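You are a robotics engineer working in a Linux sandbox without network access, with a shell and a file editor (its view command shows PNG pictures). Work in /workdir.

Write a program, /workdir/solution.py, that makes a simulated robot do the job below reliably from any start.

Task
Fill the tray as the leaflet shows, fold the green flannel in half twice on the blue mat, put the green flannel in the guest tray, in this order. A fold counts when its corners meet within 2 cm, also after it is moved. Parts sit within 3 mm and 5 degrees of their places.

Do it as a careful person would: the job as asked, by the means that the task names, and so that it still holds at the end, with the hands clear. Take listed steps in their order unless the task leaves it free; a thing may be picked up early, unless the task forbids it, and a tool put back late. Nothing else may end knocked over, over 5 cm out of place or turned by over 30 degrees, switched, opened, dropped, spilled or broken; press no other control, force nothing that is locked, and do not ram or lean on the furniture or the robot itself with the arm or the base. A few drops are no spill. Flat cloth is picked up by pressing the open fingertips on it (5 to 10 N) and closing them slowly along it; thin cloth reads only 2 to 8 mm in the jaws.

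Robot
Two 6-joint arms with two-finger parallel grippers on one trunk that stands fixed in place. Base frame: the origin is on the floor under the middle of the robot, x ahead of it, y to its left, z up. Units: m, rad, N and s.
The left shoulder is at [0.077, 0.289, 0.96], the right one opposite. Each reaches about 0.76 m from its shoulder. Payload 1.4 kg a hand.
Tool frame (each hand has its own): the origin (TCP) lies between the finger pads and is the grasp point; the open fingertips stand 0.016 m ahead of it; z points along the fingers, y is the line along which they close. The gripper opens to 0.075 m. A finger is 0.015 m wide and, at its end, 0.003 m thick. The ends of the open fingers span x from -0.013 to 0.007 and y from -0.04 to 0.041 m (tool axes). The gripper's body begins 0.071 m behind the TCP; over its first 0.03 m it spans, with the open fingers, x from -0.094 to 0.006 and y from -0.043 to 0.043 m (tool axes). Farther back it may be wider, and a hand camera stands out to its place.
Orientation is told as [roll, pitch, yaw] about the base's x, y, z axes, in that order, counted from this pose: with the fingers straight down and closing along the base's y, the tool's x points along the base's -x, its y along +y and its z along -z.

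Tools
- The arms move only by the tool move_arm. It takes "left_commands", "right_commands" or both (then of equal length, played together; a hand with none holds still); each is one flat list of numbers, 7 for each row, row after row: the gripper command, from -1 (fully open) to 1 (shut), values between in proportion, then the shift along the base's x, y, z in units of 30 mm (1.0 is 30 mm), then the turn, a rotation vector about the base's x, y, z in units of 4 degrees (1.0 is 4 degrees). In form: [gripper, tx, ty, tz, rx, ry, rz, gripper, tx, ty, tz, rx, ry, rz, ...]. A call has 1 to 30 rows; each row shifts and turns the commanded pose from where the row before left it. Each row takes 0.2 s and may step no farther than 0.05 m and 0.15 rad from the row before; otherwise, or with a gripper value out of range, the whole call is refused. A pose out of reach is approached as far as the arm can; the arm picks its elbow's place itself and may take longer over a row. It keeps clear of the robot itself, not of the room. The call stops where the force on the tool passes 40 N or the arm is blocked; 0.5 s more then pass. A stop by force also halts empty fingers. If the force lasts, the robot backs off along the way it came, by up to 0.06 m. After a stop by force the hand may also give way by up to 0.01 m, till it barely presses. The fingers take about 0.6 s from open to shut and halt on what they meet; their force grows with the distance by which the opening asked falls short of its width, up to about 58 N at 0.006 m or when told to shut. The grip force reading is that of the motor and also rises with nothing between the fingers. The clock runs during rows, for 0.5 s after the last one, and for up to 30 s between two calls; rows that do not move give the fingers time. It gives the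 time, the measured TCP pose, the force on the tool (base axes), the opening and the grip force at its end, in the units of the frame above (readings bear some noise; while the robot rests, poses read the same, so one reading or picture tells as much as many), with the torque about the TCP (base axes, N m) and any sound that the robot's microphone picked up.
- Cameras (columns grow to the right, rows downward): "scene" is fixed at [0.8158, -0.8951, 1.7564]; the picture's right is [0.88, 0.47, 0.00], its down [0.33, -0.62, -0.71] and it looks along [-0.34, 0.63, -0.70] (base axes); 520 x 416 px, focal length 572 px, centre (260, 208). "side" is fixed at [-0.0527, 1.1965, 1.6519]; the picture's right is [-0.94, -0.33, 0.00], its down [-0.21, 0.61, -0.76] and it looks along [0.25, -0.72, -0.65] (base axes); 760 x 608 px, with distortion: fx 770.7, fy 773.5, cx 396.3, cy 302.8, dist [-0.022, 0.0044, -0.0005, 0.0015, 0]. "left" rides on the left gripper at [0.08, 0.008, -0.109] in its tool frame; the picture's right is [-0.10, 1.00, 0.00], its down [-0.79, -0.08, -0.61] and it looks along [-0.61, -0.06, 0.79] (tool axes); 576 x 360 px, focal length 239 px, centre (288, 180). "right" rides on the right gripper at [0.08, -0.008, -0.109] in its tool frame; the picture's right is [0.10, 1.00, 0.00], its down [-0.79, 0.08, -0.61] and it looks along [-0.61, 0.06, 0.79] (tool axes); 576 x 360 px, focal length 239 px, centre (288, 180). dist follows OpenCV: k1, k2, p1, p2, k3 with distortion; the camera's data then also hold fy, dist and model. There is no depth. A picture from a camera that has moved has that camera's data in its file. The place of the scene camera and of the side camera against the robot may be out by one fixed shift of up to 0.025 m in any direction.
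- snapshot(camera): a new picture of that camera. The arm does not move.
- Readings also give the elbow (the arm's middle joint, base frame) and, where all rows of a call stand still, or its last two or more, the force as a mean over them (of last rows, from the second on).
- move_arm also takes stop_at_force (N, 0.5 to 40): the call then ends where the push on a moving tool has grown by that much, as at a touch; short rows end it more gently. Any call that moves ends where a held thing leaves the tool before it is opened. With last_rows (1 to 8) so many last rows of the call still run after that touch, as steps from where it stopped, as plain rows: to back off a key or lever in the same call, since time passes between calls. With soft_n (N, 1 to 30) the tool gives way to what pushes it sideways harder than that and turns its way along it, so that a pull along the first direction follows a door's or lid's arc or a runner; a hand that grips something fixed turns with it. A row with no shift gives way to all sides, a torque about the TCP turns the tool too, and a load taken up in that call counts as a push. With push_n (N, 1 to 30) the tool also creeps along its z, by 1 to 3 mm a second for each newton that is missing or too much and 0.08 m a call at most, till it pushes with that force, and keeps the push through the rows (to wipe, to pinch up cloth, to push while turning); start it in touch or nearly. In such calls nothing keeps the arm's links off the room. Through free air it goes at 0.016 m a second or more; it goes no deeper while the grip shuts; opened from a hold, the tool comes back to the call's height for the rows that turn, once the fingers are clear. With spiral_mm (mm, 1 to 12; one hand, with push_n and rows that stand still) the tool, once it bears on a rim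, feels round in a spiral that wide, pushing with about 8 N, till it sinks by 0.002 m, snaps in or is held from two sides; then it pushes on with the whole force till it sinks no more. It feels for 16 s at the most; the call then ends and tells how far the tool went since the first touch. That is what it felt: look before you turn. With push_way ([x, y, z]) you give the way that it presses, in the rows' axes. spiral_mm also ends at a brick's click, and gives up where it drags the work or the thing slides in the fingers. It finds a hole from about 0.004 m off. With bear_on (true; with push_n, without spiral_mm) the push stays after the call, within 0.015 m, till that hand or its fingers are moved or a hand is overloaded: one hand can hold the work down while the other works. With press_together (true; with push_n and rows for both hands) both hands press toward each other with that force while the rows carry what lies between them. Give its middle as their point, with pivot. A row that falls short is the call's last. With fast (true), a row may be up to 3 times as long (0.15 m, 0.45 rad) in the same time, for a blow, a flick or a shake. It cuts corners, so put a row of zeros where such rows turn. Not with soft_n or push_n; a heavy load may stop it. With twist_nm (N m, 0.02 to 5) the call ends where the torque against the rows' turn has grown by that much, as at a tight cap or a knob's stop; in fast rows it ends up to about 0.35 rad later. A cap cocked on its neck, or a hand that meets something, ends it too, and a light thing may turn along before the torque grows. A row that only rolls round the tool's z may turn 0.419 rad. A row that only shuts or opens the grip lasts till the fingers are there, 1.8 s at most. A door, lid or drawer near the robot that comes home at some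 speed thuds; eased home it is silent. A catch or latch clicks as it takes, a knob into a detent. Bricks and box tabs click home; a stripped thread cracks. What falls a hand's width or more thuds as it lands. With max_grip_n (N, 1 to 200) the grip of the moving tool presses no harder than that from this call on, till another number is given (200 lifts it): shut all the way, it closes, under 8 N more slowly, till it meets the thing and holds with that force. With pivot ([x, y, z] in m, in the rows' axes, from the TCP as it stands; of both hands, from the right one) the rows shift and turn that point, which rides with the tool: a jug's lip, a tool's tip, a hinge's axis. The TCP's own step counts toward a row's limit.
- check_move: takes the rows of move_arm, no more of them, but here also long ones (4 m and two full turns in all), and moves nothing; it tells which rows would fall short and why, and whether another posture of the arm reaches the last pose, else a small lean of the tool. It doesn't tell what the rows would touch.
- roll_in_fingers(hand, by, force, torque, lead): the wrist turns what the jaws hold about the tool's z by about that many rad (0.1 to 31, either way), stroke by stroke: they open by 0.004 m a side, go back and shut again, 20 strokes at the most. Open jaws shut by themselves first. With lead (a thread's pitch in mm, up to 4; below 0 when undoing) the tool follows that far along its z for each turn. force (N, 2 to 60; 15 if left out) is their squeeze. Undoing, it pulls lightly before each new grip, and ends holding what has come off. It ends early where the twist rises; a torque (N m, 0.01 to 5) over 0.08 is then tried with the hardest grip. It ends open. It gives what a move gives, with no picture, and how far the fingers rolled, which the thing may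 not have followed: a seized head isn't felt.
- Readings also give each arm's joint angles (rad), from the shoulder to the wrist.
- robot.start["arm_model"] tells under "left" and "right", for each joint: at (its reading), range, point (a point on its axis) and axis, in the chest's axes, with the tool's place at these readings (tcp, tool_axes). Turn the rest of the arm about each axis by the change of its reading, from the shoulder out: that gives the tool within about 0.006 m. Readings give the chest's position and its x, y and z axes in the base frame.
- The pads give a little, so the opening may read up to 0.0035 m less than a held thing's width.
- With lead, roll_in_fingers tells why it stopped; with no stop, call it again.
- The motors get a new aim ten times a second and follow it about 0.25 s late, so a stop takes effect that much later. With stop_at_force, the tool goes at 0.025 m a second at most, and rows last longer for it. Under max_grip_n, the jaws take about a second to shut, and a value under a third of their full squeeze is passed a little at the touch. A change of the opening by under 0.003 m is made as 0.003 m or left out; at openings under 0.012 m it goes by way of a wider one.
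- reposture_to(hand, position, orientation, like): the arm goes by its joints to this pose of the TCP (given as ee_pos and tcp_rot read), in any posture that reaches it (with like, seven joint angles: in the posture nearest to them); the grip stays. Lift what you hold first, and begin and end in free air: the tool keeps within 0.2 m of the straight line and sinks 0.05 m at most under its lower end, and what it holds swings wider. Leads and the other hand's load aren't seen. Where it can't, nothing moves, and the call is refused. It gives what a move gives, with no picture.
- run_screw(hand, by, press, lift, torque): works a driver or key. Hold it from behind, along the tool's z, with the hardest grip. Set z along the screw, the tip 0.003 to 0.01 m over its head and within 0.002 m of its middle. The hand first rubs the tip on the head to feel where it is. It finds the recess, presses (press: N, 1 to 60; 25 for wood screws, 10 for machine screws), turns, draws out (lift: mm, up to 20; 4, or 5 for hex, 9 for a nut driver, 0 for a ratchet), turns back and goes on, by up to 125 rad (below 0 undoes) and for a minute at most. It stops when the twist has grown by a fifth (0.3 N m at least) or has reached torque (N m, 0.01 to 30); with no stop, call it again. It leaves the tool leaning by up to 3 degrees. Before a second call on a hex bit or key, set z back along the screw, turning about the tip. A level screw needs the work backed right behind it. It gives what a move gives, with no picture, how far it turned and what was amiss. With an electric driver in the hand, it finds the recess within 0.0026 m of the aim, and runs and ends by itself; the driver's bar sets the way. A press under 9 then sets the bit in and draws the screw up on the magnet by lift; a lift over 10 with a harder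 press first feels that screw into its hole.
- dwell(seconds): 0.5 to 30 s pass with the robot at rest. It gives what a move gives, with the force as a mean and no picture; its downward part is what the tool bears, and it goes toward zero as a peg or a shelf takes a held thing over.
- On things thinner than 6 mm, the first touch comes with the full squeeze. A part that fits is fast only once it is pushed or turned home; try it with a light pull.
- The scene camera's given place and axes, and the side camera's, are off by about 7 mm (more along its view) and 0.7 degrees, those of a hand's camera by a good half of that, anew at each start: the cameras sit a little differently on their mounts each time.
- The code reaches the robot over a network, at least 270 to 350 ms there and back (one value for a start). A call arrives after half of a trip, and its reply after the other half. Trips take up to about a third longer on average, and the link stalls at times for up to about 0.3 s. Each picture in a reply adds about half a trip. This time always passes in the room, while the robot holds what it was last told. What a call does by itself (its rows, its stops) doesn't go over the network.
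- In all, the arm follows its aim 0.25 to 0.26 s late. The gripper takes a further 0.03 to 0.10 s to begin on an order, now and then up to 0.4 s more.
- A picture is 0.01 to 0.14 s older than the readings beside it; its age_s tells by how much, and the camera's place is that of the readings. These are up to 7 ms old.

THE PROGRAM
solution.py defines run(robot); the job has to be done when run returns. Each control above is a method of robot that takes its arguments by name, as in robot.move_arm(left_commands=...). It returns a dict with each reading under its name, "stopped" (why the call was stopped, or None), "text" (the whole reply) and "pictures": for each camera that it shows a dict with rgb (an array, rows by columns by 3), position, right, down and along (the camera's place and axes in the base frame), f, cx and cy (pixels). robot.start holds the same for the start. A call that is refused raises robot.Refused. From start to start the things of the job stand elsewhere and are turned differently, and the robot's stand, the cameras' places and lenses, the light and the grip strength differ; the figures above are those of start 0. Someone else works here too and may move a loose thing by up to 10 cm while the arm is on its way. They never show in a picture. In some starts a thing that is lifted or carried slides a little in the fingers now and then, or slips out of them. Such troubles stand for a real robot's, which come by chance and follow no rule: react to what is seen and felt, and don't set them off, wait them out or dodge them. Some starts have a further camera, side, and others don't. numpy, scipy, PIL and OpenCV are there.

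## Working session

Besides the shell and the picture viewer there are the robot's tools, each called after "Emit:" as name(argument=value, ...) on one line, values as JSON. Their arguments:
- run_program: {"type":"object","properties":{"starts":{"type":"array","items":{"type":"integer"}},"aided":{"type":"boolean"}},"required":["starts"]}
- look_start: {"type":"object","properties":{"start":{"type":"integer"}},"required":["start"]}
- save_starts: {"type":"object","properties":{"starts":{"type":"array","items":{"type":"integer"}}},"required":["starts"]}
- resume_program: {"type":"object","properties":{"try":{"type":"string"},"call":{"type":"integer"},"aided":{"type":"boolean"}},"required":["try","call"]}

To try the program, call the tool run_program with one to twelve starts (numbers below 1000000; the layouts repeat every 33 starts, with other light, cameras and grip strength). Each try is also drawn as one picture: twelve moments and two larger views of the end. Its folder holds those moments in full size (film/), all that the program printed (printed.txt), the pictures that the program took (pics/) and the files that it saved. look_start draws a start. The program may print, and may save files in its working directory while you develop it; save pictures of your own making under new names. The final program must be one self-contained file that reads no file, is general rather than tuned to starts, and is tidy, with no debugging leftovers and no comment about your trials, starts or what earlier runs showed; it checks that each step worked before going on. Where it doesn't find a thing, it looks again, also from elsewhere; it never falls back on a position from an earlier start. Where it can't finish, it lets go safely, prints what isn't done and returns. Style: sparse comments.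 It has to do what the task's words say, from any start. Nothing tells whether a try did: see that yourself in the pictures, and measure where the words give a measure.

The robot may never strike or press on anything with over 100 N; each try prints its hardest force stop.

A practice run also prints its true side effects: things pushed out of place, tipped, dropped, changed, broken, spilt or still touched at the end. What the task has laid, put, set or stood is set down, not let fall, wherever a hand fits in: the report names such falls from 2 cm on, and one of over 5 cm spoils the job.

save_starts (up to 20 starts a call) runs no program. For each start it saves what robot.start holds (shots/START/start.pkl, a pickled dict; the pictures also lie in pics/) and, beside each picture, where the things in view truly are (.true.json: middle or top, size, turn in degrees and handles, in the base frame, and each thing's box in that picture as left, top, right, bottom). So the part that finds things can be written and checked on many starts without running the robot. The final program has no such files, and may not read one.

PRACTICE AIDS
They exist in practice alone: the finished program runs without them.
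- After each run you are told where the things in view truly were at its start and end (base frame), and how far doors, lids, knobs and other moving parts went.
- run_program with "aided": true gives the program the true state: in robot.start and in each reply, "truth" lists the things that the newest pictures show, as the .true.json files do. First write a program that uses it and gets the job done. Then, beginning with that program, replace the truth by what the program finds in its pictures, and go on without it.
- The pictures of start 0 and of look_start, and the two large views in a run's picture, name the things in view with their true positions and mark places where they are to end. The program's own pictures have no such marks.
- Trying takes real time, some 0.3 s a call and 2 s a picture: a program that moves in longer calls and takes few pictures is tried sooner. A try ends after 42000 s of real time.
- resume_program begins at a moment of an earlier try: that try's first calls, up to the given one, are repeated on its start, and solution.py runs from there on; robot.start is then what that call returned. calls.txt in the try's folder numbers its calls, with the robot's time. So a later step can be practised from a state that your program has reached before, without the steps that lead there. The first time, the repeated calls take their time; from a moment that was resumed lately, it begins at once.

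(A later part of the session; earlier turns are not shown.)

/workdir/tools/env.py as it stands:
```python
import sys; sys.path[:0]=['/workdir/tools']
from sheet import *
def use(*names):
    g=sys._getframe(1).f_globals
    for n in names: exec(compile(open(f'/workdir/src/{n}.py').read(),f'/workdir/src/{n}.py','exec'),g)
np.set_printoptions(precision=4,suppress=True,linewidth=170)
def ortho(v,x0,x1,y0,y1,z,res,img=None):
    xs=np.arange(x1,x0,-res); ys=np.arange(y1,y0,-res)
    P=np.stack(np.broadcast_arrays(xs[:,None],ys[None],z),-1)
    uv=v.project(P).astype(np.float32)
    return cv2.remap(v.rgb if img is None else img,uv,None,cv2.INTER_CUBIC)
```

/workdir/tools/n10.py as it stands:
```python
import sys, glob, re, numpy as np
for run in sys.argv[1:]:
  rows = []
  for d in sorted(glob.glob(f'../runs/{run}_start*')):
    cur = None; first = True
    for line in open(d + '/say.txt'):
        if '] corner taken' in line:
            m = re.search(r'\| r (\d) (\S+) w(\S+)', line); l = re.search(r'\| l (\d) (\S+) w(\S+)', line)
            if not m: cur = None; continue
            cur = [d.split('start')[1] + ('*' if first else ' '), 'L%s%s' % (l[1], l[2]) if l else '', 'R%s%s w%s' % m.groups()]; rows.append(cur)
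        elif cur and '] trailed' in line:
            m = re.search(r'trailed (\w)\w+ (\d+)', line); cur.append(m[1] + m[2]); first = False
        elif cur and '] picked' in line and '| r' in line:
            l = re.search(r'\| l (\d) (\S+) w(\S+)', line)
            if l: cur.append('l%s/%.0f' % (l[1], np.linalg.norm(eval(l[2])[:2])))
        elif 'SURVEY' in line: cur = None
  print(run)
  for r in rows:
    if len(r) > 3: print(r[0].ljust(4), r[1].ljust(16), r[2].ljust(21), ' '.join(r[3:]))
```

```bash
cd /workdir; tail -3 net/a.log | cut -c1-200; tail -3 net/s.log | cut -c1-200; ps aux | grep train.py | head -3 | cut -c1-200
```

```text
42000 6335s [2.76 2.91 2.43 2.08] real nll [2.87 4.4  3.07 2.46] med [1.5 4.2 1.3 0.9]
43500 6575s [2.73 2.89 2.42 2.06] real nll [2.86 4.44 3.08 2.45] med [1.3 5.2 1.3 0.9]
45000 6830s [2.74 2.88 2.4  2.05] real nll [2.87 4.32 2.98 2.4 ] med [1.4 4.4 1.2 0.9]
52000 6611s [2.85 3.08 2.55 2.15] real nll [3.02 4.26 3.12 2.61] med [1.6 5.4 1.5 0.9]
54000 6865s [2.83 3.03 2.55 2.13] real nll [3.06 4.48 3.07 2.58] med [1.6 5.6 1.4 0.9]
56000 7108s [2.83 3.01 2.51 2.12] real nll [3.06 4.3  2.99 2.52] med [1.5 4.8 1.4 0.9]
agent    23224  0.0  0.0   4324  2672 ?        S    10:52   0:00 grep train.py
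```

```bash
cd /workdir/tools; python n9.py 049 2>&1 | head -70 | cut -c1-220; python n10.py 049 2>&1 | tail -30 | cut -c1-200
```

```text
49_100 held r( -8,  8, 10) l( -4, 10,  2) F1 ( 18,  4,  8) ( -4, -4,  8) w7.8 w7.2 F2 T( 19,  4) T'(-14, -3,  2) B'(-12,  9, 15)
49_100 held r( -2,-13,  1) l( -3,  8,  0) F1 ( 12, -2,  9) (  2,-12,  6) w8.4 w7.8 F2 T(  9,  1) T'( -9,  4, 39) B'(-12, 14, 40)
49_101 held r( -3,-11,  2) l( -3,  7,  1) F1 (  9, -2,  5) ( -6, -7,  6) w8.4 w8.4 F2 T(  7, -1) T'( -6,  5, 37) B'(  2, 12, 42)
49_101 held r( -1,-10,  2) l( -6,  5,  8) F1 (  0, -1,  6) (  8, -8, 14) w8.0 w6.8 F2 T( -5,  0) T'(  5,-10, 12) B'( -3,  4, 27)
49_104 held r( -6, -8, 10) l(  2, 12, -3) F1 (  3,  1,  8) (-20, -3,  4) w8.1 w7.8 F2 T(  3,  1) T'( 11,-17,  4) B'( 14, -3, 15)
49_104 held r( -8,-16,  5) l( -1,  8,  2) F1 (  7, -2,  5) (-10, -8,  2) w7.5 w7.0 F2 T( -5,  1) T'( 35, 10, 10) B'(  9,  6, 44)
49_107 held r(-11,  4,  8) l( -8,  5,  1) F1 ( 17,  1,  8) (  0, -9,  6) w8.8 w7.0 F2 T( 18,  1) T'( -8,  3, 24) B'( -5, 14, 26)
49_107 held r( -6, -8,  3) l( -4,  9, -1) F1 (  7, -4,  4) ( 42, -7,  6) w6.8 w6.7 F2 T(  6, -2) T'( 25,  2, 35) B'(  3, 15, 52)
49_108 held r(-11,-10, 15) l( -0,  9, -5) F1 (  6,  3,  7) ( 15, -4,  5) w5.1 w7.1 w7.0 F2 T(  5,  5) T'(  2,-20,  8) B'( -5,  0, 19)
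49_108 held r( -6,-13,  6) l( -0, 11, -2)
49_111 held r( -6, -7,  7) l( -5,  7, -0) F1 ( -5, -3,  4) ( -1, -9,  6) w7.6 w7.0 F2 T( -4, -3) T'(-15, 12, 48) B'( -2, 12, 41)
49_111 held r( -6,-11,  6) l( -5,  8, -2) F1 ( 15,  3, 12) ( 19, -3,  6) w6.7 w7.6 w7.3 F2 T(  1,  7) T'( -9, 13, 24) B'(-12, 17, 35)
49_111 held r( -3,-13, -0) l( -3,  8, -2) F1 ( 13, -6,  5) ( 42, -7,  5) w7.0 w5.9 F2 T( 10, -5) T'( 20, -1, 42) B'( -1,  7, 42)
49_111 held r( -8,-13,  8) l( -7,  6,  2) F1 (  3, -8,  7) ( 10,-10,  6) w7.6 w7.3 F2 T(  2, -8) T'( -2, 26, 47) B'(  7, 21, 56)
49_114 held r(-14,-25, -0) l(  0,  1, -4) F1 ( 13, -9,  1) ( 20,-13,  5) w8.3 w4.6
49_114 held r( -3, -9,  6) l( -1, 13,  1) F1 (  5, -3,  5) ( -7, -9,  4) w6.4 w6.2 w6.2 F2 T(  4, -2) T'(  1,-11, 33) B'(  1,  2, 40)
49_115 held r( -0, -7, -1) l( -7,  9,  8) F1 ( 10,  0,  5) (  5, -5,  7) w9.7 w8.5 F2 T( 10, -1) T'( 27,  4, 20) B'(  7, 17, 47)
49_130 held r(-14, -0, 21) l( -1,  8,  3) F1 ( 12, -9, 25) ( -9,-21, -5) w7.9 w7.6 F2 T( 12, -9) T'( 19,  5, 19) B'(  4,  4, 16)
049_73 held r( -9,-16,  4) l( -5, 15,  1) F1 ( 12, -5,  4) ( -2,-11,  5) w8.1 w7.8 F2 T( 10, -3) T'(  0,  5, 22) B'( -3, 12, 28)
049_77 held r( -4, -7, -3) l( -9, 13,  5)
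049_77 held r( -6,-13, -1) l(-14,  7, 10) F1 ( 37,  2,  5) ( -7,-15,  9) w7.6 w7.0 F2 T( 36,  2) T'(-16,  4, 31) B'( -2,  8, 38)
049_93 held r(-10,-18, 12) l( -8,  6, 13) F1 ( 23, -6, 10) (  4,-17, 14) w6.1 w6.3 w6.1 F2 T( 17,  0) T'(  6,-11, 12) B'( -5,  2, 28)
111* L3(1,2,-4)       R1(4,-11,9) w6.7      F631 l0/4 T806
111  L3(-9,7,2)       R1(3,-11,13) w3.1     F685 l2/4 T820
111  L3(-6,4,32)      R1(2,-29,3) w6.2      F347 l0/3 F358
111  L3(2,1,-3)       R1(-10,-40,4) w4.2    F579 l0/4 T950
111  L0(8,17,-20)     R2(4,-9,1) w3.4       F580 l3/3 T903
114* L3(-1,2,2)       R1(26,-1,-18) w6.8    F406 l2/56 F454
114  L3(-1,3,3)       R1(4,-21,6) w4.4      F390 l0/6 l0/5 F339
114  L3(1,1,6)        R1(-2,-28,3) w4.4     F482 l2/9 T932
114  L1(7,-5,1)       R3(-16,-15,11) w3.6   F547 l0/29 T920
114  L0(4,-2,14)      R2(-6,15,1) w6.6      F598 l3/3 F407
114  L0(-3,4,24)      R2(5,-7,5) w3.0       F440 l1/1 T1001
115* L3(3,1,0)        R1(13,-42,-11) w6.0   F623 l2/2 T830
115  L3(1,-2,5)       R1(-4,16,-12) w7.0    F648 l2/3 F683
115  L3(0,1,1)        R1(9,-7,4) w3.0       F511 l2/8 F365
115  L1(25,-19,16)    R3(-5,8,14) w3.5      F522 l0/21 F405
115  L2(-15,24,31)    R0(6,1,13) w5.9       F368 l3/47 F378
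130* L3(13,6,-9)      R1(-1,1,0) w7.2       T613
130  L3(4,-3,-2)      R1(10,-16,-1) w5.0    F447 l2/65 F804
130  L0(3,2,2)        R2(11,-23,-1) w7.2    F398 l3/69 F318
130  L1(-47,8,-16)    R3(3,-21,-2) w5.4     F513 l0/1 F461
130  L0(-37,-2,-16)   R2(-3,-27,4) w6.5     F497 l3/0 F562
73*  L3(-3,4,1)       R1(-1,-48,12) w4.8    F547 l0/5 F472
73   L3(-8,2,-3)      R1(2,-15,3) w3.7      F417 l0/93 F591
73   L3(-15,-50,-18)  R1(-2,-21,4) w6.3     F407 l3/3 F371
73   L0(-26,14,10)    R2(-3,-20,1) w4.1     F464 l3/51 T775
77*  L3(2,3,-2)       R1(-0,-13,-3) w5.9    F561 l2/3 T799
77   L3(21,17,-22)    R1(-13,-24,-2) w6.2   F452 l0/5 l2/34 F311
77   L3(-4,9,4)       R1(-29,-5,18) w6.5    F540 l0/1 T748
93*  L1(-43,-44,10)   R3(-3,-23,1) w4.8     F531 l2/3 F662
93   L1(5,-1,1)       R3(8,-28,4) w4.4      F517 l0/16 T850
```

```bash
cd /workdir; for s in 100 101 104 107 108 111 114 115 130 73 77 93; do echo "== $s"; grep -E "STATE|TROUBLE" runs/049_start$s/say.txt | cut -c1-150 | head -24; done
```

```text
== 100
[140 342s] STATE F2 ((19,4),(-12,9),(-14,-3)) z(3,8,18,5) max 34 quad ((-97,-116),(70,-110),(53,52),(-103,45)) tray (0,-0)-90.0
[410 1084s] STATE F2 ((9,1),(-12,14),(-9,4)) z(3,8,43,42) max 25 quad ((-73,-127),(86,-116),(58,45),(-99,33)) tray (0,-0)-90.0
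[437 1147s] STATE HOP m>m 38 ((-2,-1),(-7,13),(-6,-1)) z(3,8,23,20) max 15 quad ((-82,-86),(75,-66),(64,95),(-90,73)) tray (0,-0)-90.0
[464 1218s] STATE HOP m>b 38 ((-4,-1),(4,0),(-7,-2)) z(11,16,32,25) max 11 quad ((-92,59),(-66,-98),(94,-81),(70,77)) tray (0,-0)-90.0
[488 1266s] STATE HOP b>b 52 ((-2,0),(9,1),(-5,0)) z(11,16,31,25) max 14 quad ((-92,73),(-77,-85),(82,-80),(69,81)) tray (0,-0)-90.0
[708 1864s] TROUBLE Trouble('the lower half does not lie flat') [fold_twice fold_once] | T ((351,445,3),(491,464,112),(487,163,100),(434,147,3)) open 
== 101
[195 505s] STATE F2 ((7,-1),(2,12),(-6,5)) z(3,8,45,40) max 14 quad ((-73,-110),(80,-114),(84,49),(-77,51)) tray (0,-0)-90.0
[222 575s] STATE HOP m>b 52 ((-4,1),(7,-7),(-5,-4)) z(11,17,36,26) max 14 quad ((-89,79),(-78,-82),(80,-82),(70,75)) tray (0,-0)-90.0
[246 624s] STATE HOP b>b 52 ((-9,-3),(3,-11),(-11,-9)) z(11,19,37,26) max 14 quad ((-94,70),(-81,-91),(76,-90),(72,68)) tray (0,-0)-90.0
[454 1207s] STATE F2 ((-5,0),(-3,4),(5,-10)) z(3,8,30,15) max 16 quad ((-102,-117),(55,-119),(66,42),(-98,52)) tray (0,-0)-90.0
[481 1276s] STATE HOP m>b 38 ((-5,-4),(2,2),(-13,-13)) z(11,14,31,21) max 21 quad ((-86,71),(-80,-90),(82,-96),(82,67)) tray (0,-0)-90.0
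[505 1326s] STATE HOP b>b 52 ((-4,-2),(6,6),(-10,-10)) z(11,16,27,21) max 23 quad ((-84,77),(-87,-83),(75,-99),(81,67)) tray (0,-0)-90.0
[720 1921s] TROUBLE Trouble('the flannel does not come to lie open') [fold_twice lay_out] | T ((473,175,106),(588,408,37),(304,486,3),(260,171,3)) ope
== 104
[137 350s] STATE F2 ((3,1),(14,-3),(11,-17)) z(6,11,21,10) max 20 quad ((-75,-117),(81,-98),(80,54),(-74,57)) tray (0,0)-90.0
[164 414s] STATE HOP m>m 38 ((-1,2),(9,3),(-3,-12)) z(3,9,24,14) max 19 quad ((-78,-79),(76,-79),(97,73),(-57,92)) tray (0,0)-90.0
[189 480s] STATE HOP m>b 52 ((3,1),(12,-4),(-6,6)) z(11,17,33,23) max 21 quad ((-89,67),(-68,-91),(86,-82),(79,77)) tray (0,0)-90.0
[213 532s] STATE HOP b>b 38 ((7,1),(20,-1),(8,16)) z(11,17,29,21) max 21 quad ((-82,77),(-85,-93),(72,-99),(80,62)) tray (0,0)-90.0
[384 1021s] TROUBLE Trouble('the lower half does not lie flat') [fold_twice fold_once] | T ((495,264,105),(425,253,3),(407,570,4),(510,537,99)) open 0
[450 1188s] STATE F2 ((-5,1),(9,6),(35,10)) z(4,9,48,14) max 41 quad ((-87,-98),(67,-117),(81,47),(-75,59)) tray (0,0)-90.0
[581 1561s] TROUBLE Trouble('the flannel is not in the fingers') [fold_twice fold_once both carry check_hold] | T ((364,247,3),(427,286,12),(641,494,3
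[719 1935s] TROUBLE Trouble('the flannel does not come to lie open') [fold_twice lay_out] | T ((580,504,9),(342,533,5),(388,227,5),(538,292,112)) open
== 107
[276 754s] STATE F2 ((18,1),(-5,14),(-8,3)) z(3,8,29,27) max 26 quad ((-64,-120),(96,-110),(87,49),(-70,42)) tray (0,0)-90.0
[302 817s] STATE HOP m>m 52 ((2,-6),(4,13),(-2,-1)) z(3,11,25,15) max 19 quad ((-86,-88),(75,-60),(60,93),(-97,76)) tray (0,0)-90.0
[329 887s] STATE HOP m>b 52 ((-4,1),(11,-8),(-1,-2)) z(11,18,33,24) max 17 quad ((-88,73),(-91,-84),(70,-94),(72,66)) tray (0,0)-90.0
[353 936s] STATE HOP b>b 38 ((-5,-1),(12,-9),(-2,-4)) z(11,18,32,24) max 19 quad ((-88,71),(-84,-85),(73,-95),(74,64)) tray (0,0)-90.0
[624 1682s] STATE F2 ((6,-2),(3,15),(25,2)) z(3,8,55,38) max 26 quad ((-88,-105),(67,-118),(76,46),(-81,56)) tray (0,0)-90.0
[650 1745s] STATE HOP m>m 52 ((5,-11),(16,-1),(12,-4)) z(3,6,43,32) max 16 quad ((-90,-84),(66,-72),(66,90),(-86,72)) tray (0,0)-90.0
[677 1816s] STATE HOP m>b 52 ((-17,-13),(-6,-21),(-10,-15)) z(11,13,48,38) max 22 quad ((-95,88),(-77,-75),(81,-74),(72,77)) tray (0,0)-90.0
[701 1870s] STATE HOP b>b 38 ((-14,-7),(-3,-9),(-6,-2)) z(11,14,37,29) max 16 quad ((-86,69),(-80,-92),(83,-94),(77,58)) tray (0,0)-90.0
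== 108
[222 636s] TROUBLE Trouble('no corner of the flannel came free') [fold_twice lay_out spread take_tail] | T ((324,313,4),(364,254,3),(461,408,18),(480,
[285 789s] STATE F2 ((5,5),(-5,0),(2,-20)) z(3,9,22,11) max 25 quad ((-78,-115),(81,-109),(83,56),(-78,66)) tray (0,0)-90.0
[311 852s] STATE HOP m>m 38 ((4,8),(0,1),(9,-23)) z(3,9,18,7) max 31 quad ((-87,-79),(79,-80),(99,82),(-60,92)) tray (0,0)-90.0
[403 1097s] TROUBLE Trouble('the right hand has no room') [fold_twice fold_once glide glide] | T ((301,217,10),(316,210,31),(371,521,19),(329,528,3)) 
[419 1132s] TROUBLE Trouble('the flannel is not in the fingers') [fold_twice lay_out spread take_tail pick] | T ((296,217,5),(288,218,8),(319,525,4),(
[433 1159s] TROUBLE Trouble('the flannel is not in the fingers') [fold_twice lay_out spread take_tail pick] | T ((297,218,5),(288,218,8),(318,523,6),(
[447 1186s] TROUBLE Trouble('the flannel is not in the fingers') [fold_twice lay_out spread take_tail pick] | T ((297,218,5),(288,218,8),(318,523,6),(
[461 1212s] TROUBLE Trouble('the flannel is not in the fingers') [fold_twice lay_out spread take_tail pick] | T ((297,218,5),(288,218,8),(318,524,6),(
[475 1239s] TROUBLE Trouble('the flannel is not in the fingers') [fold_twice lay_out spread take_tail pick] | T ((296,218,5),(287,218,8),(318,524,6),(
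[489 1266s] TROUBLE Trouble('the flannel is not in the fingers') [fold_twice lay_out spread take_tail pick] | T ((296,218,5),(287,218,8),(318,524,6),(
[503 1292s] TROUBLE Trouble('the flannel is not in the fingers') [fold_twice lay_out spread take_tail pick] | T ((296,218,5),(287,218,8),(317,524,7),(
[517 1319s] TROUBLE Trouble('the flannel is not in the fingers') [fold_twice lay_out spread take_tail pick] | T ((296,218,5),(287,218,8),(318,524,7),(
[531 1346s] TROUBLE Trouble('the flannel is not in the fingers') [fold_twice lay_out spread take_tail pick] | T ((296,218,5),(287,218,8),(318,524,6),(
[545 1372s] TROUBLE Trouble('the flannel is not in the fingers') [fold_twice lay_out spread take_tail pick] | T ((296,218,5),(287,218,8),(318,524,7),(
[559 1398s] TROUBLE Trouble('the flannel is not in the fingers') [fold_twice lay_out spread take_tail pick] | T ((296,218,5),(287,218,8),(317,524,7),(
[573 1425s] TROUBLE Trouble('the flannel is not in the fingers') [fold_twice lay_out spread take_tail pick] | T ((296,218,5),(287,218,8),(318,523,6),(
[587 1451s] TROUBLE Trouble('the flannel is not in the fingers') [fold_twice lay_out spread take_tail pick] | T ((296,218,5),(287,218,8),(318,523,7),(
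[601 1479s] TROUBLE Trouble('the flannel is not in the fingers') [fold_twice lay_out spread take_tail pick] | T ((296,218,5),(287,218,8),(317,523,7),(
[615 1505s] TROUBLE Trouble('the flannel is not in the fingers') [fold_twice lay_out spread take_tail pick] | T ((296,218,5),(287,218,8),(317,523,7),(
[629 1532s] TROUBLE Trouble('the flannel is not in the fingers') [fold_twice lay_out spread take_tail pick] | T ((296,218,5),(287,218,8),(317,523,7),(
[643 1558s] TROUBLE Trouble('the flannel is not in the fingers') [fold_twice lay_out spread take_tail pick] | T ((296,218,5),(287,218,8),(317,523,7),(
[657 1585s] TROUBLE Trouble('the flannel is not in the fingers') [fold_twice lay_out spread take_tail pick] | T ((296,218,5),(287,218,8),(317,523,7),(
[671 1612s] TROUBLE Trouble('the flannel is not in the fingers') [fold_twice lay_out spread take_tail pick] | T ((296,218,5),(287,218,8),(317,523,7),(
[685 1639s] TROUBLE Trouble('the flannel is not in the fingers') [fold_twice lay_out spread take_tail pick] | T ((296,218,5),(287,218,8),(317,523,7),(
== 111
[146 363s] STATE F2 ((-4,-3),(-2,12),(-15,12)) z(3,7,44,51) max 19 quad ((-78,-121),(72,-113),(57,51),(-84,42)) tray (0,-0)-90.0
[172 435s] STATE HOP m>m 38 ((37,-26),(31,-6),(16,-17)) z(3,3,45,46) max 45 quad ((-101,-92),(74,-69),(72,90),(-71,79)) tray None
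[315 818s] STATE F2 ((1,7),(-12,17),(-9,13)) z(5,10,40,29) max 21 quad ((-96,-121),(65,-121),(50,45),(-109,39)) tray (0,-0)-90.0
[341 881s] STATE HOP m>m 52 ((18,-18),(6,-1),(16,-18)) z(4,7,25,19) max 25 quad ((-90,-93),(80,-80),(77,85),(-84,72)) tray None
[368 951s] STATE HOP m>b 38 ((-10,-10),(2,1),(-12,-13)) z(11,19,32,26) max 20 quad ((-90,60),(-70,-98),(95,-93),(77,70)) tray (0,-0)-90.0
[392 1000s] STATE HOP b>b 52 ((-9,-6),(5,5),(-13,-10)) z(11,19,32,26) max 23 quad ((-93,74),(-79,-88),(85,-89),(72,73)) tray (0,-0)-90.0
[598 1560s] STATE F2 ((10,-5),(-1,7),(20,-1)) z(3,6,45,45) max 22 quad ((-107,-115),(48,-125),(49,41),(-110,49)) tray (0,-0)-90.0
[624 1623s] STATE HOP m>m 52 ((6,-7),(17,0),(22,-8)) z(3,4,41,35) max 23 quad ((-86,-92),(75,-67),(58,96),(-99,69)) tray None
[651 1695s] STATE HOP m>b 38 ((-19,-37),(-18,-44),(-19,-40)) z(11,13,40,33) max 48 quad ((-97,73),(-56,-109),(102,-69),(69,85)) tray (0,-0)-90.0
[766 2004s] STATE F2 ((2,-8),(7,21),(-2,26)) z(3,8,59,50) max 34 quad ((-81,-122),(63,-118),(61,43),(-89,40)) tray (0,-0)-90.0
== 114
[314 822s] TROUBLE Trouble('the lower half does not lie flat') [fold_twice fold_once] | T ((427,268,114),(377,242,4),(315,553,3),(439,572,105)) open 0
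[361 922s] TROUBLE Trouble('the lower half does not lie flat') [fold_twice fold_once] | T ((430,296,136),(440,272,103),(439,585,96),(468,444,3)) open 
[532 1422s] TROUBLE Trouble('the left hand has no room') [fold_twice fold_again glide] | T ((368,270,39),(347,275,24),(380,252,7),(367,262,6)) open 0.
[740 1975s] STATE F2 ((4,-2),(1,2),(1,-11)) z(3,8,43,36) max 13 quad ((-95,-112),(60,-118),(69,47),(-89,60)) tray (0,-0)-90.0
== 115
[143 356s] STATE F2 ((10,-1),(7,17),(27,4)) z(4,9,51,24) max 27 quad ((-121,-99),(33,-110),(45,49),(-119,60)) tray (0,-0)-90.0
[169 418s] STATE HOP m>m 38 ((9,-5),(4,7),(3,-5)) z(4,8,24,13) max 13 quad ((-81,-82),(79,-79),(86,78),(-73,71)) tray (0,-0)-90.0
[196 487s] STATE HOP m>b 38 ((-8,-25),(-3,-28),(-14,-29)) z(11,17,34,21) max 32 quad ((-95,80),(-71,-95),(82,-79),(71,71)) tray (0,-0)-90.0
[640 1771s] TROUBLE Trouble('no corner of the flannel came free') [fold_twice lay_out spread take_tail] | T ((434,262,32),(565,294,5),(579,447,24),(52
== 130
[147 406s] STATE F2 ((12,-9),(4,4),(19,5)) z(3,20,19,22) max 20 quad ((-83,-103),(72,-100),(82,56),(-78,64)) tray (0,-0)-90.0
[171 469s] STATE HOP m>m 52 ((5,-6),(-6,11),(-1,12)) z(3,12,23,20) max 20 quad ((-70,-94),(84,-73),(75,84),(-83,69)) tray (0,-0)-90.0
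[196 537s] STATE HOP m>b 52 ((-3,-7),(19,8),(27,17)) z(11,20,27,24) max 38 quad ((-92,80),(-69,-89),(85,-75),(72,84)) tray (0,-0)-90.0
[666 1898s] TROUBLE Trouble('no corner of the flannel came free') [fold_twice lay_out spread take_tail] | T ((538,562,9),(395,418,3),(438,312,3),(588,
== 73
[877 2001s] STATE F2 ((10,-3),(-3,12),(0,5)) z(4,9,32,26) max 20 quad ((-122,-100),(36,-110),(48,50),(-113,59)) tray (0,0)-90.0
== 77
[640 1265s] TROUBLE Trouble('the right hand has no room') [fold_twice fold_once glide glide] | T ((325,261,20),(303,265,4),(324,579,3),(365,577,25)) o
[820 1758s] STATE F2 ((36,2),(-2,8),(-16,4)) z(4,9,42,35) max 52 quad ((-49,-131),(101,-116),(88,47),(-59,37)) tray (0,0)-90.0
== 93
[826 1790s] STATE F2 ((17,0),(-5,2),(6,-11)) z(4,8,32,16) max 22 quad ((-58,-126),(99,-121),(90,40),(-70,40)) tray (0,-0)-90.0
[852 1854s] STATE HOP m>m 52 ((11,-10),(5,-12),(6,-20)) z(5,9,26,10) max 21 quad ((-77,-88),(83,-78),(81,85),(-73,72)) tray (0,-0)-90.0
[877 1922s] STATE HOP m>b 52 ((2,0),(-2,-7),(-14,-6)) z(11,17,30,16) max 17 quad ((-81,77),(-72,-79),(90,-80),(80,83)) tray (0,-0)-90.0
[901 1976s] STATE HOP b>b 38 ((5,2),(3,-7),(-11,-8)) z(12,17,31,16) max 19 quad ((-92,65),(-73,-95),(86,-85),(73,72)) tray (0,-0)-90.0
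```

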